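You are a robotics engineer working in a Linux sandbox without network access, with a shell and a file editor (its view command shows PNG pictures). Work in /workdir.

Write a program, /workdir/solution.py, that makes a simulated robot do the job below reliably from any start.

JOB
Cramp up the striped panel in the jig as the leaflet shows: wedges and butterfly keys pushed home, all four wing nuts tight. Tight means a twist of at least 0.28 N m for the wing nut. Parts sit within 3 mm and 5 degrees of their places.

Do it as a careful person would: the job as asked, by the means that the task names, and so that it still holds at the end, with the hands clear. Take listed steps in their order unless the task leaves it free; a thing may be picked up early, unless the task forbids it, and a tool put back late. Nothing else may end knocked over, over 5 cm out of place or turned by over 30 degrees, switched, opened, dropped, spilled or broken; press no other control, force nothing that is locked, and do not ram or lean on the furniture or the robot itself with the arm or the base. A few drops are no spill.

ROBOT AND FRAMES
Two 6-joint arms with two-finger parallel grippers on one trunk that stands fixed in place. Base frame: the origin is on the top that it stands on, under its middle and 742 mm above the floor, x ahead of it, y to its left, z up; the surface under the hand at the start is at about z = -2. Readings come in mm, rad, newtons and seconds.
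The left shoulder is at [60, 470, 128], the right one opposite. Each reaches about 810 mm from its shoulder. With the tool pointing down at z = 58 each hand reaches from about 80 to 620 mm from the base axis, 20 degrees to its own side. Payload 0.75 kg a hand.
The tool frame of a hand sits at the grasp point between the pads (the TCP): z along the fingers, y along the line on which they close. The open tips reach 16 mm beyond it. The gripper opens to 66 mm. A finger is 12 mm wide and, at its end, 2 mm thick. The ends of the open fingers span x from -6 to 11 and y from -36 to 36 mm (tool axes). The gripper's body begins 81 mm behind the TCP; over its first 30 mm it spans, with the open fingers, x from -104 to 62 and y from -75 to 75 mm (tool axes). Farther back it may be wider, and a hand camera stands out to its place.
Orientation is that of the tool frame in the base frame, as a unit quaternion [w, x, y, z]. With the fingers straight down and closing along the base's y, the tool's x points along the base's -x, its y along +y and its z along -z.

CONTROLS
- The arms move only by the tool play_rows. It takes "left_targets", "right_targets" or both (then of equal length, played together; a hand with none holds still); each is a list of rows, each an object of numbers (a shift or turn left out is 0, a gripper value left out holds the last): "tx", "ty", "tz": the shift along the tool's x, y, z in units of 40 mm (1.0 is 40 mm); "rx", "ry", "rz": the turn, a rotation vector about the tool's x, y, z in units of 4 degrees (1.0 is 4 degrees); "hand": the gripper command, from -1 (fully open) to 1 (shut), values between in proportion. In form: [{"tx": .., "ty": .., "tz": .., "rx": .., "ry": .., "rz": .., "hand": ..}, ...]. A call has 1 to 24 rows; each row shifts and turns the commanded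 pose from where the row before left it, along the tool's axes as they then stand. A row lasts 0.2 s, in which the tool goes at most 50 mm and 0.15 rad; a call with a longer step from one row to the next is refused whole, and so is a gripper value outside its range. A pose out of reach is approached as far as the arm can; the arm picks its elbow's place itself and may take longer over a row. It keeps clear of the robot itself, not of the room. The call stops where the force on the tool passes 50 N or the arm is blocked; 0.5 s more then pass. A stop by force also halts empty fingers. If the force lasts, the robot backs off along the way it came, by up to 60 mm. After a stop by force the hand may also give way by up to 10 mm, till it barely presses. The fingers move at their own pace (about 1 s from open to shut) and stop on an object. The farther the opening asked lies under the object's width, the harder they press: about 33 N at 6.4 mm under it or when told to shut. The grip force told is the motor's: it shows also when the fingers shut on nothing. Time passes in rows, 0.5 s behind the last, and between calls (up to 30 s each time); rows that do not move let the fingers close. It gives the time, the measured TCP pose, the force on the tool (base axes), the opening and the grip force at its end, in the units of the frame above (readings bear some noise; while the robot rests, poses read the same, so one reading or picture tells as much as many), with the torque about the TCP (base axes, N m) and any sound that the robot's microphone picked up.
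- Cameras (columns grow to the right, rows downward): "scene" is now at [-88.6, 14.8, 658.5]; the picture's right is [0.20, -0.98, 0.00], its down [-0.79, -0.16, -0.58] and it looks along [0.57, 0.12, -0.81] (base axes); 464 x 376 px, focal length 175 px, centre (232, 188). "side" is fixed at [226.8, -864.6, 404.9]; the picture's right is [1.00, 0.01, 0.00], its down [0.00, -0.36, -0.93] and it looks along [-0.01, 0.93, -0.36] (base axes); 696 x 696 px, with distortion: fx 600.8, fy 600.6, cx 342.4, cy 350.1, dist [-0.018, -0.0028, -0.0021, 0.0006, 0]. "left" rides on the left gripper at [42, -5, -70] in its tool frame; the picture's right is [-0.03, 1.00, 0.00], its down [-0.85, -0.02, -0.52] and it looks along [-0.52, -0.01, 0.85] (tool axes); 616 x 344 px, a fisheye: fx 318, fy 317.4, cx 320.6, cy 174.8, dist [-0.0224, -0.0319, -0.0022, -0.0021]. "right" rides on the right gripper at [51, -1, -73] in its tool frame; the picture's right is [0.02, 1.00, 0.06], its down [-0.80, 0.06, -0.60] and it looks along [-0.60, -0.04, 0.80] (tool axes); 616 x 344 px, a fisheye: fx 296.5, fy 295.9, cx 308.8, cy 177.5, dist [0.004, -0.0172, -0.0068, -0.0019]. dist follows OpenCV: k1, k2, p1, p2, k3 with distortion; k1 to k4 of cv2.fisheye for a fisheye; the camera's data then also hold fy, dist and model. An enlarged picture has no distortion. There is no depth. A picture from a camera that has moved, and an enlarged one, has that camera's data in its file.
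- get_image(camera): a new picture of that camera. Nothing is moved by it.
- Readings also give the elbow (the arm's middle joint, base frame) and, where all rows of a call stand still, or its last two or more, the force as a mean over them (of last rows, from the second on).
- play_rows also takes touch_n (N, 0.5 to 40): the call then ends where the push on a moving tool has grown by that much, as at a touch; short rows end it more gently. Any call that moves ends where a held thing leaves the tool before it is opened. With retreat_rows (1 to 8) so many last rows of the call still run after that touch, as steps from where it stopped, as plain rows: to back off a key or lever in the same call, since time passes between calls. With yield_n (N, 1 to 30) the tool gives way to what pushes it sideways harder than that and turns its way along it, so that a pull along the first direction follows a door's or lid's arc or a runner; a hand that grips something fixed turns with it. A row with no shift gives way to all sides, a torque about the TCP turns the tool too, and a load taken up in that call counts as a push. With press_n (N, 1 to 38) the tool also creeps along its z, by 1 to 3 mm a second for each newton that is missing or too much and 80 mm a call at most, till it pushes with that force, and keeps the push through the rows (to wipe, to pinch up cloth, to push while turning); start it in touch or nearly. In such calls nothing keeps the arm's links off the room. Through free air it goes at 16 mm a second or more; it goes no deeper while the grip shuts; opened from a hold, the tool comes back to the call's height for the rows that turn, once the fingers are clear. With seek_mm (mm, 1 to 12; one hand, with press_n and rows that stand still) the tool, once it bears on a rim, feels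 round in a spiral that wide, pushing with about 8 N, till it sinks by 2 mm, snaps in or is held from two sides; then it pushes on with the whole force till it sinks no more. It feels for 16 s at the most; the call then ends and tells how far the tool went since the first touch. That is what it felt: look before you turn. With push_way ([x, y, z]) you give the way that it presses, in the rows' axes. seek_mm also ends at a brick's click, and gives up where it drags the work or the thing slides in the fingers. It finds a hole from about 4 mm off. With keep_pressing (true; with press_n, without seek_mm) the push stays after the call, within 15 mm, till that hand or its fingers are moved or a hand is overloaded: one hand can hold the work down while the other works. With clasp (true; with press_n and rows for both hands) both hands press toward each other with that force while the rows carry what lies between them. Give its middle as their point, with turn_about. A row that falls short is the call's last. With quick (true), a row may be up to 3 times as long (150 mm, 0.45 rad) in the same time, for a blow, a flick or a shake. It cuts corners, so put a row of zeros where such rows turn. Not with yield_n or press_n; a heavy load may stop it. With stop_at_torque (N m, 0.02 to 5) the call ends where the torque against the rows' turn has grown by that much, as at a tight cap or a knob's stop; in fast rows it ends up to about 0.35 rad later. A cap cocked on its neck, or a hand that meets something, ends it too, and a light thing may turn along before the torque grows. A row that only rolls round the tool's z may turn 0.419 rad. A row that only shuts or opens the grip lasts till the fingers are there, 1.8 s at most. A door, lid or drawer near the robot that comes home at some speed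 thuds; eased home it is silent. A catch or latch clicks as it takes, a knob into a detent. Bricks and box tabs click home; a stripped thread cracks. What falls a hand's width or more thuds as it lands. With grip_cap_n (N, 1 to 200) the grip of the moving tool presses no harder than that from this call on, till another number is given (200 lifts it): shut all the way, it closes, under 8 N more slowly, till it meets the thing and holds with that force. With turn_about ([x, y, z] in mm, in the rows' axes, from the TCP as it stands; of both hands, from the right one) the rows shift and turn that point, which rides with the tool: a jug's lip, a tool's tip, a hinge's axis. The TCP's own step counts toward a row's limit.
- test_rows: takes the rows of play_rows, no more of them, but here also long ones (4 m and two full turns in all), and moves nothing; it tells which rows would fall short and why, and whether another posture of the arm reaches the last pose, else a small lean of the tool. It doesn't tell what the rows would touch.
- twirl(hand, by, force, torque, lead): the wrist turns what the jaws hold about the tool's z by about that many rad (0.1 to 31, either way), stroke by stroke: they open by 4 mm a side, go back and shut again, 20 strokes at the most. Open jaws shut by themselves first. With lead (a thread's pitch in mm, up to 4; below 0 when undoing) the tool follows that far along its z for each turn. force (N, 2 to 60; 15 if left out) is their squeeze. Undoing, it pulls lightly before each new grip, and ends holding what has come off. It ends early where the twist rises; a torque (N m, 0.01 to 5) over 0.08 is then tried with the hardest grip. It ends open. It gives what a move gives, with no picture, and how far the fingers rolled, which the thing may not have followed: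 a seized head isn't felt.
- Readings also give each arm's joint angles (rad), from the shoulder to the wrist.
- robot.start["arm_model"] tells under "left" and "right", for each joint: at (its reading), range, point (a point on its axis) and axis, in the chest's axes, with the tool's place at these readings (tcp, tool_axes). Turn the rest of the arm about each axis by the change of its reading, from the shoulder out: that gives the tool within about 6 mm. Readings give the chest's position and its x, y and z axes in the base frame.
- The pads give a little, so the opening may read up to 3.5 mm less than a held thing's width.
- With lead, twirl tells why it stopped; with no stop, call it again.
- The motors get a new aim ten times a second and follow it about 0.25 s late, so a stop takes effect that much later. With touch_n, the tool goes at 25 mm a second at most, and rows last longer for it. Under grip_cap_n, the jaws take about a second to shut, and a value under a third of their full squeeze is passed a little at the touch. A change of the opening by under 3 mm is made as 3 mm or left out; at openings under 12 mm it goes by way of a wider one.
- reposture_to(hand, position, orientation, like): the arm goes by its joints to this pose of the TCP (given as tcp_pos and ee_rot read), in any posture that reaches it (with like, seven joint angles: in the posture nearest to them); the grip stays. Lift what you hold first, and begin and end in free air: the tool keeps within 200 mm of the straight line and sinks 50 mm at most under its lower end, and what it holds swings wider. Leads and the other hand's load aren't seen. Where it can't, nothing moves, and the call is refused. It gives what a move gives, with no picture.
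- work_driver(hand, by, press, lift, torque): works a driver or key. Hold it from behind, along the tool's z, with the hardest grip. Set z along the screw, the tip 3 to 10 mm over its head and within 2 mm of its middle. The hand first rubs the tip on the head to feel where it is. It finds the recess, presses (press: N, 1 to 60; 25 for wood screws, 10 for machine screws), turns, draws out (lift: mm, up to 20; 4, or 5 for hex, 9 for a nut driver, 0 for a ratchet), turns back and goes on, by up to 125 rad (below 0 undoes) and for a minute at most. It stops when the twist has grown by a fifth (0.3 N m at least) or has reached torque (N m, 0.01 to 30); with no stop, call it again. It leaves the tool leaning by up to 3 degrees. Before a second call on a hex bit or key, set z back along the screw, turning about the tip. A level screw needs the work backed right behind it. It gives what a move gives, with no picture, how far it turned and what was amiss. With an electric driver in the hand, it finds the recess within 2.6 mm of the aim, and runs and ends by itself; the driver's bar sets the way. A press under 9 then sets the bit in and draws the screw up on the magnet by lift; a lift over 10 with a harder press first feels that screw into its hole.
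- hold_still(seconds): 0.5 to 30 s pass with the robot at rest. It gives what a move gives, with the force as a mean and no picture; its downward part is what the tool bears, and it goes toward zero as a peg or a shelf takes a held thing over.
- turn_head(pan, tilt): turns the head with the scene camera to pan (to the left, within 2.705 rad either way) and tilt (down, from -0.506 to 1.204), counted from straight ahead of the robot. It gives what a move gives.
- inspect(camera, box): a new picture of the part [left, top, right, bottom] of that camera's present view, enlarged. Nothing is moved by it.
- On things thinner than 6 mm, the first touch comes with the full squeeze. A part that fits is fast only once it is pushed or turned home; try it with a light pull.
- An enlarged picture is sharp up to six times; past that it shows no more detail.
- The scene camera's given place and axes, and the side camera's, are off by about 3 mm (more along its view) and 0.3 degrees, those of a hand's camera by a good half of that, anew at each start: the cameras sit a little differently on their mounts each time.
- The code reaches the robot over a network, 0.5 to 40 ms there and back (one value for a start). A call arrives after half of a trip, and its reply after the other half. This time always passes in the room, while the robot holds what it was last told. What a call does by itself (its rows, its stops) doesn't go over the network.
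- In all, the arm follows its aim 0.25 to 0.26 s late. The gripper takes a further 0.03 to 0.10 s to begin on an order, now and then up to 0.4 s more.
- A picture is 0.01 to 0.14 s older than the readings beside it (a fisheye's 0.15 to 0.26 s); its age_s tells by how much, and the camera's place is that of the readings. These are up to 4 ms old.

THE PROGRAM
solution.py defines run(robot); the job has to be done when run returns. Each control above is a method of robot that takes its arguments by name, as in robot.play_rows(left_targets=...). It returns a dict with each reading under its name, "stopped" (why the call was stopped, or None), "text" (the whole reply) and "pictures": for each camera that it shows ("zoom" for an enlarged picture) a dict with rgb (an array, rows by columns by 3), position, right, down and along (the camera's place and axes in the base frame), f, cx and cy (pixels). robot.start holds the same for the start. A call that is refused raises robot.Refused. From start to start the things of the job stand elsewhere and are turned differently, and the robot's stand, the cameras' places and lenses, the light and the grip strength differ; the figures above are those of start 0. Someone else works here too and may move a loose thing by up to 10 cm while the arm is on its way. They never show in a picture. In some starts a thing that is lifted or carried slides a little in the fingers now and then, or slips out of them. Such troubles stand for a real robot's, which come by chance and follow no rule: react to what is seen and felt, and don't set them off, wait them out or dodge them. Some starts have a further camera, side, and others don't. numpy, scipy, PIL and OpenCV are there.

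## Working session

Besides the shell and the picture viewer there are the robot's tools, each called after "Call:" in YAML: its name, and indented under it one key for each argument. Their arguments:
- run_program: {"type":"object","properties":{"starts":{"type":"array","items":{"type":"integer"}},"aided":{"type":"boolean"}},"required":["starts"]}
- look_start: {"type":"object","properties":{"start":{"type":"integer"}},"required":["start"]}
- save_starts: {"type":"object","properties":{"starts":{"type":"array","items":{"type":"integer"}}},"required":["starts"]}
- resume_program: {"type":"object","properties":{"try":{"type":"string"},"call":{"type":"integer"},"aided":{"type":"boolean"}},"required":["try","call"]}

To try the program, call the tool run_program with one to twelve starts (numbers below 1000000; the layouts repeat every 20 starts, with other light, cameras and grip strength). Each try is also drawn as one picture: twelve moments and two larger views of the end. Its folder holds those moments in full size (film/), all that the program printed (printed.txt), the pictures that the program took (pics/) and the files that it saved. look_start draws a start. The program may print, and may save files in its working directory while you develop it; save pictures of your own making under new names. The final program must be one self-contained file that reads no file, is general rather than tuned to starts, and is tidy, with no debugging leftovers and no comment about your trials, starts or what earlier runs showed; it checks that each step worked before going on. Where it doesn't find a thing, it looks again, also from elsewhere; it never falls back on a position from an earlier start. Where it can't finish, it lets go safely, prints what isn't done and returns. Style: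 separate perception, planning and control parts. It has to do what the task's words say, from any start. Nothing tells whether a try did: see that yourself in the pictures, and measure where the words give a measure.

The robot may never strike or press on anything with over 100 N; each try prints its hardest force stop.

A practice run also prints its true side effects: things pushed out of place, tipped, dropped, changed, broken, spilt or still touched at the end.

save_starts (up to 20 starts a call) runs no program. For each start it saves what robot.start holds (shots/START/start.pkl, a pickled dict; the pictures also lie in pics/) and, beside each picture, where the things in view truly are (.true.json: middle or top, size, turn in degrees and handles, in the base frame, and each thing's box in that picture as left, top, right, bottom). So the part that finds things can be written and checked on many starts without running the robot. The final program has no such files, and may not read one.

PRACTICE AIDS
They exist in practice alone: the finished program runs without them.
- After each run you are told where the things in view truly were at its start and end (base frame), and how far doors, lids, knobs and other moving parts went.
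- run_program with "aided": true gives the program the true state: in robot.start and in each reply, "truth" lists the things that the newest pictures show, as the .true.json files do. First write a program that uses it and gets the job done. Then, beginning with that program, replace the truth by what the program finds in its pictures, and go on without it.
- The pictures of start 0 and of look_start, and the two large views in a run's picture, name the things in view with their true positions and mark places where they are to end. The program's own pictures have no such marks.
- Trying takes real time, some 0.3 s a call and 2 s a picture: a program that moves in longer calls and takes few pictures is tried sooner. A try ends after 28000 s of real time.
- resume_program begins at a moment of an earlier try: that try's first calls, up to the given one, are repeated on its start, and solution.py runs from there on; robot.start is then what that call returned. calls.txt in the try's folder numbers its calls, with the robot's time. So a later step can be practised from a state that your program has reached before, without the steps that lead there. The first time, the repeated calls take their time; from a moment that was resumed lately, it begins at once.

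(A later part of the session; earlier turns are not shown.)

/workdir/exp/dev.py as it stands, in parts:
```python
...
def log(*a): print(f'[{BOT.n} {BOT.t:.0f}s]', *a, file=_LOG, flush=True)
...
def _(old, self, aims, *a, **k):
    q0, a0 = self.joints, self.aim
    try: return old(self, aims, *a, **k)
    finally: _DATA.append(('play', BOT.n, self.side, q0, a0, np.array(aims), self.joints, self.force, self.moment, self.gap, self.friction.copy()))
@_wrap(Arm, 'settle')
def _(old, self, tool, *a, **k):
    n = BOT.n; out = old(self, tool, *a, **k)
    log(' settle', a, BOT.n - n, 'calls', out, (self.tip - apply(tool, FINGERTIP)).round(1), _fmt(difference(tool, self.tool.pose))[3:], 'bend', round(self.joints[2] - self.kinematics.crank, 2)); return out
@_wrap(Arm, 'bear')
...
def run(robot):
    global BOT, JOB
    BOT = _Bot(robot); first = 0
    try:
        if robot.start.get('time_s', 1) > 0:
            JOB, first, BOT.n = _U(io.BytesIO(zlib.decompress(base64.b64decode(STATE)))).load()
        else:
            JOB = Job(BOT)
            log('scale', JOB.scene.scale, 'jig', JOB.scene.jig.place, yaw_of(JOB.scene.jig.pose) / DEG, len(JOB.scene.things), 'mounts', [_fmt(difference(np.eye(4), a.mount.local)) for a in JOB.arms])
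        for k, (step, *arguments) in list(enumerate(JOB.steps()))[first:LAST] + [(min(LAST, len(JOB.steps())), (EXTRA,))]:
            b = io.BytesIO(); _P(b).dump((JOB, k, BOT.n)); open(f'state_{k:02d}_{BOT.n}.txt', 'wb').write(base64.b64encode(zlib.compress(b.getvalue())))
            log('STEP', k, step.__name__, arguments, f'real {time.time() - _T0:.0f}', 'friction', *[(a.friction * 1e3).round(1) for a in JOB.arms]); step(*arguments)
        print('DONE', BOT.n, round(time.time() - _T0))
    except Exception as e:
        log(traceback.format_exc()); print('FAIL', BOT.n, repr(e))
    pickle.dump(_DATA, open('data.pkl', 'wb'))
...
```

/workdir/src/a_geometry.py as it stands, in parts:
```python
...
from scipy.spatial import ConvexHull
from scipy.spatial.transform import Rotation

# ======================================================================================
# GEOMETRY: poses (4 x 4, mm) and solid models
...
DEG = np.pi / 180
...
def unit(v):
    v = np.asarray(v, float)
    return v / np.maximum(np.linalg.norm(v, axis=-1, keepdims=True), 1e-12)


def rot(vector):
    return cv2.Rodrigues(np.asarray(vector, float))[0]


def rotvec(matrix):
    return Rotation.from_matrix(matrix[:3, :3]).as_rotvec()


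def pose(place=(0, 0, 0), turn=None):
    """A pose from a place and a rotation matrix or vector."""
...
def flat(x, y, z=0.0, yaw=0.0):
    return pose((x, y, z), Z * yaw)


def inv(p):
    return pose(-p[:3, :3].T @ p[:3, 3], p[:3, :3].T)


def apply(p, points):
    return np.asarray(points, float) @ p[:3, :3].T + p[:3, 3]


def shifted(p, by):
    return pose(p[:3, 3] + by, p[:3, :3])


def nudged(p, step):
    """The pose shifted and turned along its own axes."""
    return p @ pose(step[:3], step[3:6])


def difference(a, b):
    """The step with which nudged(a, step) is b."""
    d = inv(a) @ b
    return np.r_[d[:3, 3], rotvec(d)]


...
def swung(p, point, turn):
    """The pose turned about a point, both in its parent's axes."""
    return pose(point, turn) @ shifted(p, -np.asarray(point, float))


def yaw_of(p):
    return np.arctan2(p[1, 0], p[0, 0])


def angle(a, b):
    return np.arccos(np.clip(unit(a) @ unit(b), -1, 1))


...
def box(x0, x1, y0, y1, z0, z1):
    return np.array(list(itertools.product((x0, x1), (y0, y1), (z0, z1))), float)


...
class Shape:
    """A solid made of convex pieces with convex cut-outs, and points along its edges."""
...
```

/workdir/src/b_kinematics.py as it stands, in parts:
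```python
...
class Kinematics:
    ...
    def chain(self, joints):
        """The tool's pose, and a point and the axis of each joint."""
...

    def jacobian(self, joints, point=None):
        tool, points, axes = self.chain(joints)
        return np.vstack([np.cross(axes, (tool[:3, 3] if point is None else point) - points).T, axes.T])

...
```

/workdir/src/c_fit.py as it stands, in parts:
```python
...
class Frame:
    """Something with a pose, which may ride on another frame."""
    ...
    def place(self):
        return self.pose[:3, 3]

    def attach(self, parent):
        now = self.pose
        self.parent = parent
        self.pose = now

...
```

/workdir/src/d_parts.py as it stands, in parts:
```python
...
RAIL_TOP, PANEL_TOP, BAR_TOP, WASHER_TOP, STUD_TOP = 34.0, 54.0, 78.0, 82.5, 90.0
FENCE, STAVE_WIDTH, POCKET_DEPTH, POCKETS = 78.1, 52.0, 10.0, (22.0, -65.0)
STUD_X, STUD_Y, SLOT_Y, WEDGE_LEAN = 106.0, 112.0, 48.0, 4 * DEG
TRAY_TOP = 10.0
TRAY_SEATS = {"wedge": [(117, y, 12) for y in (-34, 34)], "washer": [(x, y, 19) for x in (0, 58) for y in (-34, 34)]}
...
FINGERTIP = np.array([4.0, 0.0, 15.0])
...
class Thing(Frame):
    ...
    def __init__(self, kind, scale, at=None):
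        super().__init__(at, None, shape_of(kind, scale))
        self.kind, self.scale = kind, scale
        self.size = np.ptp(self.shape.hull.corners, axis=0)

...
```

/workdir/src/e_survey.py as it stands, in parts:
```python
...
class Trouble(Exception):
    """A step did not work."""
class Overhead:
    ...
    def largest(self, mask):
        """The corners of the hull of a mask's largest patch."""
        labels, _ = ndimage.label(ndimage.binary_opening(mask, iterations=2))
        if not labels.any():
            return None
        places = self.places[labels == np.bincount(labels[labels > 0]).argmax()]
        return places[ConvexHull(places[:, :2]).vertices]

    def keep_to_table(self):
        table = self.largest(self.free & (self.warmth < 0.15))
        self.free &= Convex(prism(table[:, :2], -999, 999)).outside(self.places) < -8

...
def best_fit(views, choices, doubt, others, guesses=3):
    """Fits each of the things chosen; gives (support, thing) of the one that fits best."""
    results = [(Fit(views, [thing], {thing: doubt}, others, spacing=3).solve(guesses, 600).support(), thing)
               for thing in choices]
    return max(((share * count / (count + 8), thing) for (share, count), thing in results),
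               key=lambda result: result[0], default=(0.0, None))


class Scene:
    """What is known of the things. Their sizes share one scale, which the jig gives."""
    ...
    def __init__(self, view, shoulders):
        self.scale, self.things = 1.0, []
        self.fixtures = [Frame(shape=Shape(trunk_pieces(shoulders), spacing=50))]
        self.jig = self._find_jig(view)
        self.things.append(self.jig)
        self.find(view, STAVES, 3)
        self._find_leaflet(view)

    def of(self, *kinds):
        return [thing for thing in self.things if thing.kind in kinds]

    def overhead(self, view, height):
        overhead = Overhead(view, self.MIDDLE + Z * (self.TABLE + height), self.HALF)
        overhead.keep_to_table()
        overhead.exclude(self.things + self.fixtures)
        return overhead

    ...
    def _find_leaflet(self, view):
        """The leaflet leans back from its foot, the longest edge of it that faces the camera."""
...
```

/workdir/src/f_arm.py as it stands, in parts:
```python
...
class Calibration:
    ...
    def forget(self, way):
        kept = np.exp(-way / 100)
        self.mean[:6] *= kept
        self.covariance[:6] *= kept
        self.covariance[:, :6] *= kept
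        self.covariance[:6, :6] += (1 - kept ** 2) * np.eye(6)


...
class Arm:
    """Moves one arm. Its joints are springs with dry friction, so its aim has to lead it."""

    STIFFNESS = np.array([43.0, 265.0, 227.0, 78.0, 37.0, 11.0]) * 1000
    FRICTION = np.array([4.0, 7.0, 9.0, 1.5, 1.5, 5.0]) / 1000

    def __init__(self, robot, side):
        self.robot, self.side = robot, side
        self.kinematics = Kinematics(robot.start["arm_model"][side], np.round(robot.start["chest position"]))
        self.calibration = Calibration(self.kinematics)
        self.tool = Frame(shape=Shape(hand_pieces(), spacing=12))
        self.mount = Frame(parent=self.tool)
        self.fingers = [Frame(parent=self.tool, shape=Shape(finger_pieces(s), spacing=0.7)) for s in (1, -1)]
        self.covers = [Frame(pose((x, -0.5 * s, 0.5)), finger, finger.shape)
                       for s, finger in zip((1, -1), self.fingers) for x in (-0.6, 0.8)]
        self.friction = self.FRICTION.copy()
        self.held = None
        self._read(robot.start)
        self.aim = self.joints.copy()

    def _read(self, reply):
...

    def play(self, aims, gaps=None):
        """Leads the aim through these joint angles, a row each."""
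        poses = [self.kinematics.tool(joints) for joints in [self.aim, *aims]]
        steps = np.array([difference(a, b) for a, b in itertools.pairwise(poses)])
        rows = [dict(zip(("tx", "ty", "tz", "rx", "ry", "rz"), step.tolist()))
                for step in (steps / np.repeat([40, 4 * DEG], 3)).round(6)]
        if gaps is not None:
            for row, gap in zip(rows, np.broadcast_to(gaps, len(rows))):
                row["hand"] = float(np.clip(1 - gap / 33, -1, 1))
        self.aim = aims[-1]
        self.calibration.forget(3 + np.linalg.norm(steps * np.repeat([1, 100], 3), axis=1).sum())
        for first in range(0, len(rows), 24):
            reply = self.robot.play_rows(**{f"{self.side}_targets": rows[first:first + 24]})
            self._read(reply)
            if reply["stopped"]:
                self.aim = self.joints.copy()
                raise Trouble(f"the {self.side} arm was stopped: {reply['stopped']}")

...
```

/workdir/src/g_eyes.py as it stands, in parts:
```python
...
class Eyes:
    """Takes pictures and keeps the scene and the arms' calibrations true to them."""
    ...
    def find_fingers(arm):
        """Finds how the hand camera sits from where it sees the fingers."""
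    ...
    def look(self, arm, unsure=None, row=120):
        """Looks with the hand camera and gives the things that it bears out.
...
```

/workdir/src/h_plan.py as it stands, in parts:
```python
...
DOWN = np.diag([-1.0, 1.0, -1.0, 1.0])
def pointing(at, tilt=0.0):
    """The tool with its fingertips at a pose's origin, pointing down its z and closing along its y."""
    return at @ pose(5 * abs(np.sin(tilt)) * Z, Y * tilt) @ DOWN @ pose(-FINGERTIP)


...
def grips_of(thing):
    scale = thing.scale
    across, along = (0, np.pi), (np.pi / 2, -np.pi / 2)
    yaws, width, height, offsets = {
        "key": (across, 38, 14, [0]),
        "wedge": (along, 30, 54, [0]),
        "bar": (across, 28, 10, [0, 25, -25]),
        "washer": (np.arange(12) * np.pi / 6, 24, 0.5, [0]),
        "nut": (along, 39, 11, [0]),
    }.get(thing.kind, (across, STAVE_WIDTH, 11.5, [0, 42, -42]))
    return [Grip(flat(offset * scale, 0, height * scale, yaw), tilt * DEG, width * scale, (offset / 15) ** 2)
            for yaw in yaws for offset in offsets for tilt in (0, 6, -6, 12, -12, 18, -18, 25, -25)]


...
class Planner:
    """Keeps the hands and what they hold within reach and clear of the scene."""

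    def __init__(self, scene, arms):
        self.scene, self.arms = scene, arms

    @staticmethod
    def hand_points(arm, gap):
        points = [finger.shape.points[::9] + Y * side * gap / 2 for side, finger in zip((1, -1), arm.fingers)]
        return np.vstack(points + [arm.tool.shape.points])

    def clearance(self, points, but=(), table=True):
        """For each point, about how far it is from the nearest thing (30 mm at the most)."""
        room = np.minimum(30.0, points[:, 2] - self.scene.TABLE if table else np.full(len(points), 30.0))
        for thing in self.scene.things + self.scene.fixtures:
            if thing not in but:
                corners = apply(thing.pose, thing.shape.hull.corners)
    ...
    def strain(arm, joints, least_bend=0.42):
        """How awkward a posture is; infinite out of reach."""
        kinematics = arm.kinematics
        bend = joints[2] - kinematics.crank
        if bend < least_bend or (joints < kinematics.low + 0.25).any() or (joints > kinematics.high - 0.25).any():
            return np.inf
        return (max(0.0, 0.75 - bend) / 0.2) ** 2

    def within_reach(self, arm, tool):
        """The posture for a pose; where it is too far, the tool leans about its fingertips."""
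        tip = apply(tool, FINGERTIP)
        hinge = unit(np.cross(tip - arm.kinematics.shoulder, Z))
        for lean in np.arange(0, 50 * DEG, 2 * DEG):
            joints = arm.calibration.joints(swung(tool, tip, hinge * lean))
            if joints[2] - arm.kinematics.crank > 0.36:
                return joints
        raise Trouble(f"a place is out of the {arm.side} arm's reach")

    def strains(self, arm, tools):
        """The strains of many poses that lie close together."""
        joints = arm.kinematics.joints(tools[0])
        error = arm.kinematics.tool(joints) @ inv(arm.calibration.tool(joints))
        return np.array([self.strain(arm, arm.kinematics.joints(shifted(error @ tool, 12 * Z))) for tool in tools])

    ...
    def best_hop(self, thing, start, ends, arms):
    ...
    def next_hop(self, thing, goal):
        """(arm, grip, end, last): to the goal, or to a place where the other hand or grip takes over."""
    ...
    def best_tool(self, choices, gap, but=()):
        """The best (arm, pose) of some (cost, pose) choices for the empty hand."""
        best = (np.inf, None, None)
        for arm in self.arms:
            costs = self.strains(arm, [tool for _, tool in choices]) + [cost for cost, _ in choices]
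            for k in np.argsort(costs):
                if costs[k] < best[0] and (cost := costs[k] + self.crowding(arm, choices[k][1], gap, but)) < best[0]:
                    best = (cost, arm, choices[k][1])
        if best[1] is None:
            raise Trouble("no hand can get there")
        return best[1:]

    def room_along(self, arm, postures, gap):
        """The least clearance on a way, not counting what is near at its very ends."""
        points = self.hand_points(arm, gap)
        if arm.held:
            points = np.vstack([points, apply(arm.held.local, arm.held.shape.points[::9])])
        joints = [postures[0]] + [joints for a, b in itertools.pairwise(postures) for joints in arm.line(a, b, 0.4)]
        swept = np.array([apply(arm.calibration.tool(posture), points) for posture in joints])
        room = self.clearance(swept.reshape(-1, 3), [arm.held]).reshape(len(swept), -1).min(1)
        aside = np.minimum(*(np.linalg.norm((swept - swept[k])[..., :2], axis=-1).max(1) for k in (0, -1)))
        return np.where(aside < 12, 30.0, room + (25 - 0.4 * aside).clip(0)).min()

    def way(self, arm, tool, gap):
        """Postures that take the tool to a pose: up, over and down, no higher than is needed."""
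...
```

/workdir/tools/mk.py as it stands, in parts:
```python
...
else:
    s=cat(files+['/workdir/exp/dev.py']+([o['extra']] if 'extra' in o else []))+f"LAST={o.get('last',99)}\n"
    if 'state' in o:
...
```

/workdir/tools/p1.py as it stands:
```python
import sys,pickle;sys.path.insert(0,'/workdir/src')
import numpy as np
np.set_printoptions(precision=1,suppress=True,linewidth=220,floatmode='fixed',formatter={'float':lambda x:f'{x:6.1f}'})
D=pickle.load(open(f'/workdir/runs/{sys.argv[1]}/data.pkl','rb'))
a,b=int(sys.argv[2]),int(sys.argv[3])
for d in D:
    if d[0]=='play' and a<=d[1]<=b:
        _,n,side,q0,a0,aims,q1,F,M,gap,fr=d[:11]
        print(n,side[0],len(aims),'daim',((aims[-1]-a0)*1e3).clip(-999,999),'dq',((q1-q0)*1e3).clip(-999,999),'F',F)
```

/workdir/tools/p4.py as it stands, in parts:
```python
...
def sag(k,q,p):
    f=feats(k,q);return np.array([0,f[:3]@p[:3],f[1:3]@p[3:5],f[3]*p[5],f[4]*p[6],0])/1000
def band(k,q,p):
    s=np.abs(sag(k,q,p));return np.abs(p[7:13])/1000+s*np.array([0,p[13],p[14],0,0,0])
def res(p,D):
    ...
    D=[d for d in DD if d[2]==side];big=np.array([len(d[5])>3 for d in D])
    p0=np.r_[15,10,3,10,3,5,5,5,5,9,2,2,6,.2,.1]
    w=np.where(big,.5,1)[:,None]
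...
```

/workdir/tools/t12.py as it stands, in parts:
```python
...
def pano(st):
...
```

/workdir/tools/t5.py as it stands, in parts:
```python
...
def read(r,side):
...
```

```bash
cd /workdir && python tools/p1.py 010_start3 31 60; python tools/p1.py 010_start3 91 106
```

```text
31 l 7 daim [ 204.4 -491.1  717.4  -64.1 -193.1  531.9] dq [ 202.7 -488.1  731.7  -64.9 -201.4  523.3] F [   8.7   -5.4    1.1]
32 l 3 daim [   0.0    3.1    0.0   -0.4    0.0   -5.5] dq [   5.1   -0.5    0.9   -5.9    1.5    1.0] F [   5.6   -4.4    0.1]
33 l 3 daim [   1.3    0.0    0.0    0.0    0.0    0.0] dq [   2.0    0.5   -1.0    0.4    1.3   -1.2] F [   3.4   -2.9   -0.8]
34 l 1 daim [   0.0    0.0   -8.7    0.0    3.4    0.0] dq [   0.6   -0.5    0.9    0.3    6.3    0.2] F [  -2.4    0.5   -4.4]
35 l 3 daim [   6.7    0.0    0.0    4.3    0.0   13.7] dq [   3.4    0.5   -2.7    4.9    0.4   12.4] F [  -4.5    1.0   -3.6]
36 l 1 daim [   7.5   17.3   15.7    0.0    0.0    0.0] dq [   8.4    4.5    1.6   -1.2    0.1    1.3] F [   0.4   -1.1    3.0]
37 l 1 daim [  -1.9  -10.1    0.0    0.6    0.0   -7.5] dq [   0.4    0.9    4.0    0.3   -3.1    0.3] F [   3.9   -3.2    1.2]
38 l 1 daim [   2.7   -3.8  -17.9    0.0    0.0    0.0] dq [   3.1   -0.1   -5.2   -0.9    3.1    0.5] F [  -3.3    0.0   -4.3]
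39 l 1 daim [  -2.9   -0.2    0.0   -4.8    0.0    0.0] dq [  -0.0   -0.4   -4.5    0.6    2.4   -0.2] F [  -3.4    2.8   -3.6]
40 l 3 daim [   5.2    0.0    0.0    0.0    0.0   11.0] dq [   0.2    0.0   -0.2   -1.1   -3.5   -0.7] F [   2.2   -0.8   -2.2]
41 l 1 daim [  -1.6    0.0    0.0    0.0    0.0   -1.7] dq [  -0.3   -0.0   -0.0    0.5   -1.8   -0.2] F [   7.0   -3.6    0.8]
42 l 1 daim [   0.0    0.0    0.0    2.2   -0.7    0.0] dq [   0.0    0.0    0.0    0.0    0.0    0.0] F [   4.9   -4.0   -1.6]
43 l 3 daim [   0.0    0.0   -2.5    0.9    0.0  -13.4] dq [   0.6    0.3    0.5   -1.0   -6.6    0.5] F [   5.9   -3.3    0.2]
44 l 3 daim [  -3.1    0.0    3.3    0.0    1.1    0.0] dq [  -0.1    0.2   -0.2    0.4    2.2   -3.1] F [   8.1   -4.1    0.5]
45 l 3 daim [   0.0    4.5    0.0    0.0    3.2   -5.3] dq [  -0.1   -0.3   -0.6   -0.3    8.4   -2.7] F [   0.4   -1.0   -1.5]
46 l 12 daim [-198.3 -631.3  676.1   71.5   -5.3  957.9] dq [-187.5 -633.8  671.4   72.1  -11.7  945.6] F [   5.0   -2.6    2.8]
47 l 1 daim [   0.0    4.4    0.0    0.0    1.8    0.0] dq [  -6.6   -1.1    2.3    2.7    0.8   -0.0] F [   4.2   -2.2    1.3]
48 l 3 daim [   0.0  -23.0  -26.6    0.5    5.1    4.4] dq [  -2.7  -23.0   -9.0    1.1    2.6    1.5] F [   0.7    1.2   -4.9]
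49 l 1 daim [   0.0    6.2    1.9    0.0    2.7    0.0] dq [  -1.0   -0.3   -0.3    0.2    0.4    0.4] F [  -1.8    3.8   -3.9]
50 l 1 daim [  -6.0    0.0    0.0   11.6    0.0    0.0] dq [  -1.1    3.6   -0.9    7.3    0.2    0.7] F [  -3.8    4.1   -3.1]
51 l 1 daim [   0.0    2.2    6.4    0.0    0.0   -9.9] dq [  -1.3    2.8   -0.0    3.4    3.0   -0.5] F [  -2.1    3.1   -0.6]
52 l 3 daim [   0.0    0.0    0.0   -3.0    9.9    0.0] dq [  -1.8   -0.6   -0.6   -0.1    5.5   -2.8] F [   2.2   -0.3    0.0]
53 l 1 daim [   0.0    9.5   14.4   -0.9   -5.2    0.0] dq [  -0.6    5.4    6.7   -1.2    2.0   -0.2] F [  -0.2   -1.2    3.5]
54 l 1 daim [   0.0    0.0   10.2    0.0    0.0    0.0] dq [   0.1   -0.4   10.8   -0.9   -3.8    0.1] F [   1.5    0.2    3.1]
55 l 3 daim [  -2.8    0.0  -20.9   -0.8   -2.7    0.0] dq [  -0.3    5.8   -7.8   -2.1    0.8    0.0] F [  -4.6    3.7   -2.2]
56 l 1 daim [   3.4    6.5   10.1    3.4    0.0  -18.9] dq [   0.4    1.5   -1.0    2.3   -1.9  -10.9] F [  -0.2    0.5    2.9]
57 l 1 daim [   0.0    0.0    0.0    0.0    0.0    0.0] dq [   0.0    0.2    0.2   -0.0   -0.2   -0.0] F [   0.6    0.1    3.0]
58 l 3 daim [  -8.9    0.0    9.2    0.0    6.1    0.0] dq [  -6.5   -1.1    8.1    5.1    5.2   -9.7] F [   3.5   -0.6    3.0]
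59 l 1 daim [   3.9   -7.4   26.9    0.0    0.0   11.8] dq [   1.0   -0.9   26.4   -2.6    1.7   10.4] F [   3.1   -4.6    1.0]
60 l 1 daim [   0.0    0.0    0.0    0.0    0.0   -2.5] dq [   0.1    0.1    1.4   -0.3   -0.0    0.1] F [   4.1   -3.6    1.9]
91 l 1 daim [  -8.2   20.8  -33.3    0.0    0.0    0.0] dq [   0.0    7.1  -27.0    2.1   -2.8   -1.9] F [  -6.0    3.9   -2.7]
92 l 8 daim [-214.7  641.7 -726.4   84.8  167.2 -273.9] dq [-211.0  647.0 -734.3   85.3  169.6 -267.5] F [ -10.0    8.0   -3.1]
93 l 3 daim [   9.1    0.0   10.0   -6.5    0.0    0.0] dq [  -0.0    4.8   -1.4   -2.2    7.1   -1.7] F [  -4.2    3.1    0.7]
94 l 1 daim [  -3.1    0.0    7.3    1.5    1.9    0.0] dq [   0.5    0.3    2.4   -1.8   -1.9    0.2] F [   1.8   -1.2    2.6]
95 l 3 daim [   0.0    0.0    0.0    0.6    0.0   -9.2] dq [   0.3   -0.0   -0.3   -2.3    2.5    0.3] F [  -1.5    0.0    1.3]
96 l 3 daim [   2.7    0.0    0.0    0.0    0.0    0.0] dq [  -0.2    0.1   -0.2    0.3    3.1   -7.2] F [  -3.7    3.3    0.5]
97 l 1 daim [   0.0    0.0    0.0    0.0    0.0    0.0] dq [   0.0    0.0    0.0    0.0    0.0    0.0] F [  -4.4    3.3    0.1]
98 l 1 daim [  -9.4    0.0    0.0   -7.2    0.0  -23.2] dq [  -2.0   -0.2    0.3   -0.6   -0.4  -19.1] F [   2.6   -0.5    3.0]
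99 l 3 daim [   0.0    0.0   -1.1    0.0    0.0   12.0] dq [  -0.8   -0.3    1.2   -0.0   -1.8   -0.4] F [  -1.8    2.4    0.8]
100 l 1 daim [   0.9    0.0   -1.5    4.2   -4.9    0.0] dq [   0.2    1.7   -0.4    0.5    0.1    0.1] F [  -7.4    6.3   -1.4]
101 l 1 daim [  -9.9    0.0    0.0    0.0    7.3   18.6] dq [  -7.0    0.5   -0.5   -0.0   -0.5   17.7] F [   1.9   -1.1    2.2]
102 l 1 daim [   0.0    0.0    2.9    1.6    3.7   12.7] dq [  -0.3   -0.6    0.5    2.2    6.8   14.0] F [  -4.2    2.3    0.7]
103 l 3 daim [   0.0    0.0    0.0   -1.7   -5.5    2.7] dq [  -0.1    0.0    0.0   -0.2   -3.1    0.8] F [  -1.7    1.2    1.2]
104 l 3 daim [   0.0   -7.1    6.8    2.4    0.0    0.0] dq [  -0.2    0.4    0.1    0.3    0.5   -0.1] F [   4.0   -2.4    3.0]
105 l 1 daim [  -0.0    0.0    0.0  -10.0  -11.2   -2.3] dq [   0.2   -0.1    8.7   -9.2  -18.3   -0.7] F [   7.6   -4.9    2.0]
106 l 1 daim [   2.0    0.0  -16.9    1.3    0.0    3.9] dq [   0.4   -0.2   -4.0   -0.3    2.1    0.3] F [  -4.7    3.1   -4.5]
```

```bash
cd /workdir && python - <<'E'
s=open('tools/p4.py').read()
s=s.replace("return np.array([0,f[:3]@p[:3],f[1:3]@p[3:5],f[3]*p[5],f[4]*p[6],0])/1000","return np.array([0,p[0]*f[:3]@[22,12.8,4],p[1]*f[1:3]@[15,5],p[2]*f[3]*14,p[3]*f[4]*30,0])/1000")
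s=s.replace("return np.abs(p[7:13])/1000+s*np.array([0,p[13],p[14],0,0,0])","return np.abs(p[4:10])/1000+s*np.array([0,p[10],0,0,0,0])")
s=s.replace("p0=np.r_[15,10,3,10,3,5,5,5,5,9,2,2,6,.2,.1]","p0=np.r_[1,1,1,1,5,3,9,2,2,6,.3]")
s=s[:s.index("    size=np")]
open('tools/p5.py','w').write(s)
E
python tools/p5.py 010_start3
```

```text
left [  0.58   0.44   1.96  -0.99   4.98   2.15   6.76   1.77   0.75   5.26   0.53]
 big [  2.94   4.06   7.97   3.02   5.61   5.25] small [  1.25   1.58   3.71   1.74   4.04   3.02]
right [  0.90   0.68   1.39  -4.47   3.94   4.15   5.62   1.11   0.00   5.31   0.34]
 big [  3.86   6.67   4.43   3.25   5.41   3.75] small [  1.13   2.12   3.51   1.70   4.21   2.46]
```

```bash
cd /workdir && python - <<'E'
s=open('src/f_arm.py').read()
a=s.index("    STIFFNESS = ");b=s.index("    def __init__(self, robot, side):")
s=s[:a]+'''    STIFFNESS = np.array([43.0, 265.0, 227.0, 78.0, 37.0, 11.0]) * 1000
    FRICTION = np.array([4.5, 3.1, 3.0, 1.5, 1.0, 5.3]) / 1000
    WEIGHTS = np.array([19.7, 11.3, 3.7]) * (np.arange(3) >= np.array([0, 0, 1, 2, 2, 2])[:, None])

'''+s[b:]
s=s.replace("        self.friction = self.FRICTION.copy()\n","")
s=s[:s.index("    def play(")]+'''    def _load(self, joints):
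        """How far the arm's own weight would bend each joint's spring."""
        tool, points, axes = self.kinematics.chain(joints)
        links = np.diff([*points[1:4], tool[:3, 3]], axis=0)
        return (self.WEIGHTS * (axes @ np.cross(Z, links).T)).sum(1) / self.STIFFNESS

    def _friction(self, joints):
        return self.FRICTION + 0.3 * np.abs(self._load(joints))

    def play(self, aims, gaps=None, **options):
        """Leads the aim through these joint angles, a row each."""
        poses = [self.kinematics.tool(joints - 0.65 * self._load(joints)) for joints in [self.aim, *aims]]
        steps = np.array([difference(a, b) for a, b in itertools.pairwise(poses)])
        rows = [dict(zip(("tx", "ty", "tz", "rx", "ry", "rz"), step.tolist()))
                for step in (steps / np.repeat([40, 4 * DEG], 3)).round(6)]
        if gaps is not None:
            for row, gap in zip(rows, np.broadcast_to(gaps, len(rows))):
                row["hand"] = float(np.clip(1 - gap / 33, -1, 1))
        self.aim = aims[-1]
        self.calibration.forget(3 + np.linalg.norm(steps * np.repeat([1, 100], 3), axis=1).sum())
        for first in range(0, len(rows), 24):
            reply = self.robot.play_rows(**{f"{self.side}_targets": rows[first:first + 24]}, **options)
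            self._read(reply)
            if reply["stopped"]:
                self.aim = self.joints.copy()
                raise Trouble(f"the {self.side} arm was stopped: {reply['stopped']}")

    def line(self, start, end, speed=1.0):
        """Rows from one posture to another that set off and arrive gently."""
        ways = [np.abs(self.kinematics.jacobian(start + (end - start) * share) @ (end - start)) for share in (0, 0.5, 1)]
        rows = max(max(np.linalg.norm(way[:3]) / 45, np.linalg.norm(way[3:]) / 0.135) for way in ways) / speed
        paces = np.ones(1) if rows < 0.3 else np.r_[0.4, np.ones(int(np.ceil(rows))), 0.4, 0.15]
        return [start + (end - start) * share for share in np.cumsum(paces) / paces.sum()]

    def move(self, postures, gap=None, speed=1.0):
        """Goes through these postures in free air."""
        aims, here, lead = [], self.joints, self.aim - self.joints
        for posture in postures:
            friction = self._friction(posture)
            lead = np.where(np.abs(posture - here) > 0.0004, np.sign(posture - here) * friction,
                            lead.clip(-0.6 * friction, 0.6 * friction))
            if not aims and np.abs(self.aim - here - lead).max() > 0.04:
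                aims = self.line(self.aim, here + lead)
            aims += [aim + lead for aim in self.line(here, posture, speed * (0.7 if self.held else 1.0))]
            here = posture
        first = self.joints
        self.play(aims, gap)
        stuck = (np.abs(self.joints - first) < 0.0007) & (np.abs(here - first) > 0.002)
        self.aim = self.joints + np.where(stuck, 0.75 * lead, lead)

    def settle(self, tool, slack, point=FINGERTIP, tries=12):
        """Corrects the pose till the readings agree with it, with as few of the heavy joints as will do.

        slack: what may be left sideways and in height at that point of the tool, in tilt and in turn.
        """
        weights = 1 / np.repeat(slack, (2, 1, 2, 1))
        for _ in range(tries):
            now = self.tool.pose
            off = np.r_[apply(tool, point) - apply(now, point), rotvec(tool @ inv(now))]
            if np.linalg.norm((off * weights)[:2]) < 1 and np.abs(off * weights).max() < 1:
                return True
            goal = self.calibration.joints(tool)
            slopes = self.kinematics.jacobian(self.joints, apply(self.kinematics.tool(self.joints), point)) * weights[:, None]
            for heavy in ([], [1], [0], [2], [0, 1], [1, 2]) if np.linalg.norm(off[:3]) < 8 else []:
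                free = heavy + [3, 4, 5]
                step = np.zeros(6)
                step[free] = np.linalg.lstsq(slopes[:, free], off * weights, rcond=None)[0]
                if np.abs(slopes @ step - off * weights).max() < 0.8:
                    goal = self.joints + step
                    break
            self.move([goal], speed=0.4)
        return False

    def set_gap(self, gap):
        self.play([self.aim] * 2, gap)

    def bear(self, tool, force, gap=None, point=FINGERTIP, pace=4.0):
        """Aims so that this point of the tool pushes with this force if the tool is held at this pose."""
        joints = self.calibration.joints(tool)
        slopes = self.kinematics.jacobian(joints, apply(self.kinematics.tool(joints), point))
        rest = joints + slopes[:3].T @ force / self.STIFFNESS
        friction = self._friction(joints)
        lead = friction * np.tanh((rest - self.joints) / 0.002)
        start = self.aim - (self.aim - self.joints).clip(-friction, friction)
        rows = 2 + int(np.linalg.norm(slopes @ (rest - start) * np.repeat([1, 100], 3)) / pace)
        self.play(list(np.linspace(start, rest, rows + 1)[1:] + lead), gap)
'''
open('src/f_arm.py','w').write(s)

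s=open('src/e_survey.py').read()
s=s.replace('''    def keep_to_table(self):
        table = self.largest(self.free & (self.warmth < 0.15))
''','''    def left_edge(self):
        """A level pose on the table's left edge, with x along it."""
        table = ndimage.binary_opening(self.free & (self.warmth < 0.15), iterations=2)
        edge = np.array([places[row][-1] for places, row in zip(self.places, table) if places[0, 0] > 200 and row.any()])
        slope, y, *_ = theilslopes(edge[:, 1], edge[:, 0], method="joint")
        return flat(0, y, 0, np.arctan(slope))

    def keep_to_table(self):
        table = self.largest(self.free & (self.warmth < 0.15))
''')
s=s.replace('''        self._find_leaflet(view)

''','''        self._find_leaflet(view)
        self.wall = Frame(self.overhead(view, 0).left_edge() @ pose(WALL_GAP * Y),
                          shape=Shape([[box(-600, 1200, 0, 400, -100, 900)]], spacing=500))
        self.fixtures.append(self.wall)

''',1)
open('src/e_survey.py','w').write(s)
s=open('src/a_geometry.py').read()
s=s.replace("import Rotation\n","import Rotation\nfrom scipy.stats import theilslopes\n")
open('src/a_geometry.py','w').write(s)
s=open('src/d_parts.py').read()
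s=s.replace("TRAY_TOP = 10.0","TRAY_TOP, WALL_GAP = 10.0, 95.0")
open('src/d_parts.py','w').write(s)
E
cat tools/t12.py tools/t13.py
```

```text
import pickle,json,time
from shapes_dev import *
from d_parts import *
np.set_printoptions(precision=2,suppress=True,linewidth=200)
def pano(st):
    LOG,PICS,am=pickle.load(open(f'runs/008_start{st}/log.pkl','rb'))
    W=PICS[0]['pic']['rgb']
    def t(q):
        b=q['box'];return (q['pic']['rgb']*(W[b[1]:b[3],b[0]:b[2]].mean((0,1))/q['pic']['rgb'].mean((0,1)))).clip(0,255).astype(np.uint8)
    im=np.vstack([np.hstack([t(PICS[1+4*j+i]) for i in range(4)]) for j in range(3)])
    p=dict(PICS[1]['pic']);p['rgb']=im;return View(p,Frame(campose(p)))
if __name__=='__main__':
    ims=[]
    for st in (0,3,9):
        v=pano(st);g=np.stack([*np.meshgrid(np.arange(760,-60,-2.),np.arange(720,-720,-2.),indexing='ij'),np.full((410,720),15.)],-1)
        c=sample(v.soft,v.project(g));ims.append((c[...,::-1]*1.8).clip(0,255).astype(np.uint8))
        l=np.log(c+4);w=l[...,0]-l[...,2];w-=np.median(w[60:350,80:640]);b=l[...,2]-np.median(l[60:350,80:640,2])
        ims.append((np.stack([0*w,-b*255,w*255],-1)).clip(0,255).astype(np.uint8))
    sheet(ims,2,'view/a.png')
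    print(pickle.load(open('shots/0/start.pkl','rb'))['arm_model']['right']['range'])
from t12 import *
from e_survey import *
import glob
def truth(st):
    out={}
    for f in glob.glob(f'shots/{st%20}/pics/*.true.json'):
        for t in json.load(open(f))['things']: out[tuple(t['centre'])]=t
    return list(out.values())
SHO=[(60,470,128),(60,-470,128)]
if __name__=='__main__':
  for st in range(10):
    v=pano(st);t0=time.time();s=Scene(v,SHO);T=truth(st);sv=[t for t in T if 'stave' in t['name']][0]
    s.find_all(v)
    print('\n==',st,'S',round(s.scale,3),round(sv['size'][0]/280,3),sv['foot_top_z'][0],'jig',s.jig.place,round(yaw_of(s.jig.pose)/DEG,1),round(time.time()-t0,1),len(s.things),'leaf',s.fixtures[1].place,round(yaw_of(s.fixtures[1].pose)/DEG))
    for th in s.things[1:]:
        t=min(T,key=lambda t:np.linalg.norm(th.middle-t['centre']));e=wrap(yaw_of(th.pose)/DEG-t['yaw'],360 if 'dark' in th.kind else 180)
        if th.kind not in('nut','tray') and (np.linalg.norm(th.middle-t['centre'])>20 or abs(e)>4 and th.kind!='washer'):print('BAD',th.kind,th.middle,e)
```

```bash
cd /workdir && cat > tools/t14.py <<'E'
from t12 import *
from e_survey import *
SHO=[(60,470,128),(60,-470,128)]
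for st in range(10):
    v=pano(st);s=Scene(v,SHO);w=s.wall.pose
    print(st,w[:3,3],round(yaw_of(w)/DEG,1),'jig',round(yaw_of(s.jig.pose)/DEG,1),apply(inv(w),s.jig.place))
    if st==2:
        for a,q in((-.52,-.57),(-.43,-.53),(-.33,-.53),(-.51,-.43)): print('  heel',apply(inv(w),np.array(SHO[0])+300*rot(Z*a)@rot(Y*q)[:,2]))
E
cd tools && cd .. && python tools/t14.py
```

```text
0 [  3.16 816.66   0.  ] -1.9 jig -6.5 [ 363.17 -716.17   -3.  ]
1 [  3.67 640.95   0.  ] -2.2 jig -2.2 [ 351.97 -735.24   -3.  ]
2 [-11.53 618.65   0.  ] 7.0 jig 6.9 [ 244.81 -737.2    -3.  ]
  heel [-76.73 -59.34 380.57]
  heel [-76.2  -76.75 386.84]
  heel [-83.49 -90.05 386.84]
  heel [-47.97 -82.39 400.69]
3 [  6.46 669.21   0.  ] -3.9 jig -3.7 [ 365.42 -733.76   -3.  ]
4 [ -3.47 646.92   0.  ] 2.1 jig 1.6 [ 321.19 -738.8    -3.  ]
5 [ -7.89 656.26   0.  ] 4.8 jig 4.8 [ 280.14 -722.84   -3.  ]
6 [  0. 671.   0.] 0.0 jig 0.1 [ 320.81 -737.42   -3.  ]
7 [  2.83 692.94   0.  ] -1.7 jig -1.7 [ 331.9  -742.37   -3.  ]
8 [  0. 806.   0.] 0.0 jig 2.2 [ 307.72 -726.54   -3.  ]
9 [  3.09 688.56   0.  ] -1.9 jig -2.0 [ 317.1  -736.72   -3.  ]
```

```bash
cd /workdir && python - <<'E'
s=open('src/d_parts.py').read()
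s=s.replace("10.0, 95.0","10.0, 55.0")
open('src/d_parts.py','w').write(s)
s=open('src/b_kinematics.py').read()
s=s.replace('''    def jacobian(''','''    def heel(self, joints):
        """The corner at the top of the cranked upper arm."""
        lean = np.sin(joints[1])
        return self.shoulder + self.upper * np.cos(self.crank) * np.array(
            [lean * np.cos(joints[0]), lean * np.sin(joints[0]), np.cos(joints[1])])

    def jacobian(''')
open('src/b_kinematics.py','w').write(s)
s=open('src/h_plan.py').read()
s=s.replace('''    @staticmethod
    def strain(arm, joints, least_bend=0.42):
''','''    def elbow_room(self, arm, joints):
        wall = self.scene.wall.pose
        return (wall[:3, 3] - arm.kinematics.heel(joints)) @ wall[:3, 1] - 42

    def strain(self, arm, joints, least_bend=0.42):
''')
s=s.replace('''        if bend < least_bend or (joints < kinematics.low + 0.25).any() or (joints > kinematics.high - 0.25).any():
''','''        if (bend < least_bend or self.elbow_room(arm, joints) < 15
                or (joints < kinematics.low + 0.25).any() or (joints > kinematics.high - 0.25).any()):
''')
s=s.replace('''        hinge = unit(np.cross(tip - arm.kinematics.shoulder, Z))
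''','''        hinge = unit(np.cross(tip - arm.kinematics.shoulder, Z))
        for _ in range(20):
            if self.elbow_room(arm, arm.calibration.joints(tool)) < 0:
                tool = shifted(tool, 5 * np.cross(Z, hinge))
''').replace('''            if self.elbow_room(arm, arm.calibration.joints(tool)) < 0:
                tool = shifted(tool, 5 * np.cross(Z, hinge))
''','''            if self.elbow_room(arm, arm.calibration.joints(tool)) > 0:
                break
            tool = shifted(tool, 5 * np.cross(Z, hinge))
''')
s=s.replace('''"""The posture for a pose; where it is too far, the tool leans about its fingertips."""''','''"""The posture for a pose in the air, moved out or leant about the fingertips as far as the arm needs."""''')
s=s.replace('''        return np.where(aside < 12, 30.0, room + (25 - 0.4 * aside).clip(0)).min()
''','''        return min(np.where(aside < 12, 30.0, room + (25 - 0.4 * aside).clip(0)).min(),
                   25 + 2 * min(self.elbow_room(arm, posture) for posture in joints[1:]))
''')
s=s.replace('''            costs = self.strains(arm, [tool for _, tool in choices]) + [cost for cost, _ in choices]
''','''            costs = self.strains(arm, [tool for _, tool in choices]) + [
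                cost + np.linalg.norm(difference(arm.tool.pose, tool) / np.repeat([150, 3], 3)) for cost, tool in choices]
''')
s=s.replace('"nut": (along, 39, 11, [0]),','"nut": (along, 39, 6, [0]),')
open('src/h_plan.py','w').write(s)

s=open('exp/dev.py').read()
s=s.replace(", self.friction.copy()))",", None))").replace(", 'friction', *[(a.friction * 1e3).round(1) for a in JOB.arms])",")")
s=s.replace("log(' settle', a, BOT.n","log(' settle', BOT.n")
open('exp/dev.py','w').write(s)
E
cat > src/i_job.py <<'E'
from h_plan import *
class Job:
    def __init__(self, robot):
        self.arms = [Arm(robot, side) for side in ("left", "right")]
        for arm in self.arms:
            arm.move([arm.calibration.joints(self.parking(arm))], 66)
            Eyes.find_fingers(arm)
        self.eyes = Eyes(robot, self.arms)
        self.scene = self.eyes.scene
        self.planner = Planner(self.scene, self.arms)
        self.placed = []

    @staticmethod
    def parking(arm):
        x, y, _ = arm.kinematics.shoulder
        return flat(x + 260, y - 25, 290) @ DOWN

    def in_jig(self, x, y, z, yaw=0.0):
        return self.scene.jig.pose @ flat(*np.multiply((x, y, z), self.scene.scale), yaw)

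    def travel(self, arm, tool, gap=None):
        for other in self.arms:
            if other is not arm:
                self.park(other)
        arm.move(self.planner.way(arm, tool, max(arm.gap, gap or 0)), gap)

    def park(self, arm):
        if np.linalg.norm(arm.tool.place - self.parking(arm)[:3, 3]) > 60:
            arm.move(self.planner.way(arm, self.parking(arm), arm.gap))

    def step(self, arm, by, gap=None):
        arm.move([self.planner.within_reach(arm, shifted(arm.tool.pose, by))], gap, speed=0.3)

    def hover(self, arm, tool, slack, point=FINGERTIP):
        return arm.settle(arm.calibration.tool(self.planner.within_reach(arm, tool)), slack, point)

    def fetch(self, arm, thing, grip):
        doubt = [4, 4, 0.2, 0, 0, 5 / thing.size.max()]
        over = thing.size[2] - apply(grip.tool, FINGERTIP)[2]
        self.travel(arm, shifted(thing.pose @ grip.tool, (over + 35) * Z), grip.opening)
        for height, slack in ((over + 6, (2, 3, 0.02, 0.02)), (0, (1, min(1.5, over / 6), 0.012, 0.015))):
            if thing not in self.eyes.look(arm, {thing: doubt}, row=170):
                raise Trouble(f"the {thing.kind} is not where it was")
            self.hover(arm, shifted(thing.pose @ grip.tool, height * Z), slack)
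        arm.set_gap(0)
        if abs(arm.gap - grip.width + 1.5) > 3.5:
            raise Trouble(f"the {thing.kind} is not in the fingers")
        thing.attach(arm.tool)
        off = difference(inv(thing.local), grip.tool)
        thing.local = inv(nudged(inv(thing.local), off * (0, 1, 0, 1, 0, 1)))
        arm.held = thing
        self.step(arm, (40 if thing.kind == "wedge" else 30) * Z)
        if thing not in self.eyes.look(arm):
            raise Trouble(f"the {thing.kind} is not held as it should be")

    def align(self, arm, at, slack=0.5, looks=3):
        """Brings the held thing to a pose by sight."""
        thing = arm.held
        turn = slack / thing.size[:2].max()
        slacks = np.array([slack, 1.2, min(0.02, max(0.006, 2 * turn)), max(0.004, turn)])
        for _ in range(looks):
            if thing not in self.eyes.look(arm):
                raise Trouble(f"the {thing.kind} is not held as it should be")
            before = thing.place
            arm.settle(at @ inv(thing.local), slacks, thing.local[:3, 3])
            if np.linalg.norm(thing.place - before) < 2:
                return

    def lower(self, arm, at, force, pace=4.0):
        """Bears down on the held thing at a pose; gives how far above that it stays."""
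        thing = arm.held
        arm.bear(at @ inv(thing.local), -force * at[:3, 2], point=thing.local[:3, 3], pace=pace)
        return thing.place[2] - at[2, 3]

    def release(self, arm, rise=30):
        thing = arm.held
        thing.attach(None)
        arm.held = None
        arm.set_gap(min(66, arm.gap + 7))
        self.step(arm, rise * Z)

    def bring(self, kind, goal):
        """Picks up a part in a grip that can take it to the goal; gives the arm and the pose to end in."""
        things = [thing for thing in self.scene.of(kind) if thing not in self.placed]
        if not things:
            raise Trouble(f"no loose {kind} is to be seen")
        thing = min(things, key=lambda thing: self.planner.best_hop(thing, thing.pose, [thing.pose], self.arms)[0]
                    + (kind == "dark stave") * angle(thing.pose[:3, 0], goal[:3, 0]))
        for _ in range(3):
            arm, grip, end, last = self.planner.next_hop(thing, goal)
            self.fetch(arm, thing, grip)
            if last:
                return arm, end
            self.travel(arm, shifted(end, 35 * Z) @ inv(thing.local))
            self.align(arm, shifted(end, 10 * Z), 2, looks=1)
            self.lower(arm, end, 3)
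            self.release(arm)
            thing.pose = flat(*thing.place[:2], end[2, 3], yaw_of(thing.pose))
        raise Trouble(f"the {kind} can't be brought to its place")

    def insert(self, arm, end, depth):
        """Lowers the held thing into or onto its place, which it meets so high above its end."""
        thing = arm.held
        self.travel(arm, shifted(end, (depth + 25) * Z) @ inv(thing.local))
        for _ in range(4):
            self.align(arm, shifted(end, (depth + 3) * Z))
            sunk = shifted(end, max(0, depth - 7) * Z)
            for aside in (0 * X, X, -X, Y, -Y):
                if self.lower(arm, shifted(sunk, 2 * aside), 2, pace=2.5) < 3:
                    return
            self.step(arm, 8 * Z)
        raise Trouble(f"the {thing.kind} does not go in")

    def lay_stave(self, kind, row):
        x = FENCE - (row + 0.5) * STAVE_WIDTH
        yaw = np.pi / 2 if row == 0 else -np.pi / 2
        arm, end = self.bring(kind, self.in_jig(x - (2.3 if row == 2 else 10), 0, RAIL_TOP, yaw))
        thing = arm.held
        self.travel(arm, shifted(end, 45 * Z) @ inv(thing.local))
        self.align(arm, shifted(end, 24 * Z), 0.8)
        self.lower(arm, shifted(end, (8 if row == 2 else 0) * Z), 0 if row == 2 else 1)
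        self.eyes.look(arm)
        self.release(arm)
        thing.pose = end
        self.eyes.look(arm, {thing: [1, 2, 1, 0.01, 0.01, 0.01]})
        self.placed.append(thing)
        self.close_up(thing, self.in_jig(x, 0, RAIL_TOP))

    def close_up(self, stave, home):
        scale = self.scene.scale
        touch = home @ flat(-STAVE_WIDTH / 2 * scale - 5, 0, 20 * scale - 8)
        arm, tool = self.planner.best_tool([((tilt / 10) ** 2, pointing(touch @ flat(0, 0, 0, yaw), tilt * DEG))
                                            for yaw in (0, np.pi) for tilt in (0, 10, -10, 20, -20)], 0, self.placed)
        way = home[:3, 0]
        off = (home[:3, 3] - stave.place) @ way
        self.travel(arm, shifted(tool, 30 * Z - way * (off + 7)), 0)
        self.eyes.look(arm)
        arm.settle(shifted(tool, -way * (off + 7)), (2, 2, 0.02, 0.03))
        arm.bear(tool, 5 * way)
        arm.bear(shifted(tool, -5 * way), 0 * way, pace=10)
        self.step(arm, 30 * Z)
        stave.pose = shifted(stave.pose, off * way)
        self.eyes.look(arm, {stave: [0.5, 2, 0.5, 0.005, 0.005, 0.01]})

    def set_wedge(self, side):
        lean = -WEDGE_LEAN * self.scene.jig.pose[:3, 1]
        home = self.in_jig(-81.4, side * SLOT_Y, 21.5, np.pi / 2)
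        arm, end = self.bring("wedge", swung(home, home[:3, 3], lean))
        thing = arm.held
        self.insert(arm, shifted(end, -2.1 * self.scene.jig.pose[:3, 0]), 32.5 * self.scene.scale)
        self.lower(arm, end, 3)
        self.eyes.look(arm)
        self.lower(arm, end, 25, pace=8)
        self.lower(arm, thing.pose, 1, pace=10)
        self.eyes.look(arm)
        self.release(arm)
        self.eyes.look(arm, {thing: [1, 1, 3, 0.01, 0.01, 0.01]})
        self.placed.append(thing)

    def set_key(self, x, y):
        arm, end = self.bring("key", self.in_jig(x, y, PANEL_TOP - POCKET_DEPTH, np.pi / 2))
        thing = arm.held
        self.insert(arm, end, POCKET_DEPTH * self.scene.scale)
        self.lower(arm, end, 3)
        self.eyes.look(arm)
        self.lower(arm, end, 20, pace=8)
        self.lower(arm, thing.pose, 1, pace=10)
        self.eyes.look(arm)
        self.release(arm)
        self.eyes.look(arm, {thing: [1, 1, 3, 0.01, 0.01, 0.01]})
        self.placed.append(thing)

    def slip_on(self, kind, x, y, z):
        arm, end = self.bring(kind, self.in_jig(x, y, z))
        thing = arm.held
        self.insert(arm, end, (STUD_TOP - z) * self.scene.scale)
        self.lower(arm, end, 2)
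        self.eyes.look(arm)
        self.release(arm)
        thing.pose = end
        self.eyes.look(arm, {thing: [1, 1, 3, 0.01, 0.01, 0.01]})
        self.placed.append(thing)

    def steps(self):
        studs = list(itertools.product((STUD_X, -STUD_X), (-STUD_Y, STUD_Y)))
        return ([(self.lay_stave, "dark stave", 0), (self.lay_stave, "light stave", 1), (self.lay_stave, "dark stave", 2)]
                + [(self.set_wedge, side) for side in (1, -1)]
                + [(self.set_key, 0.1 + s * STAVE_WIDTH / 2, s * y) for s in (1, -1) for y in POCKETS]
                + [(self.slip_on, "bar", 0, side * STUD_Y, PANEL_TOP) for side in (1, -1)]
                + [(self.slip_on, "washer", x, y, BAR_TOP) for x, y in studs])


def run(robot):
    job = Job(robot)
    for step, *arguments in job.steps():
        step(*arguments)
E
python tools/mk.py
```

```text
(no output)
```

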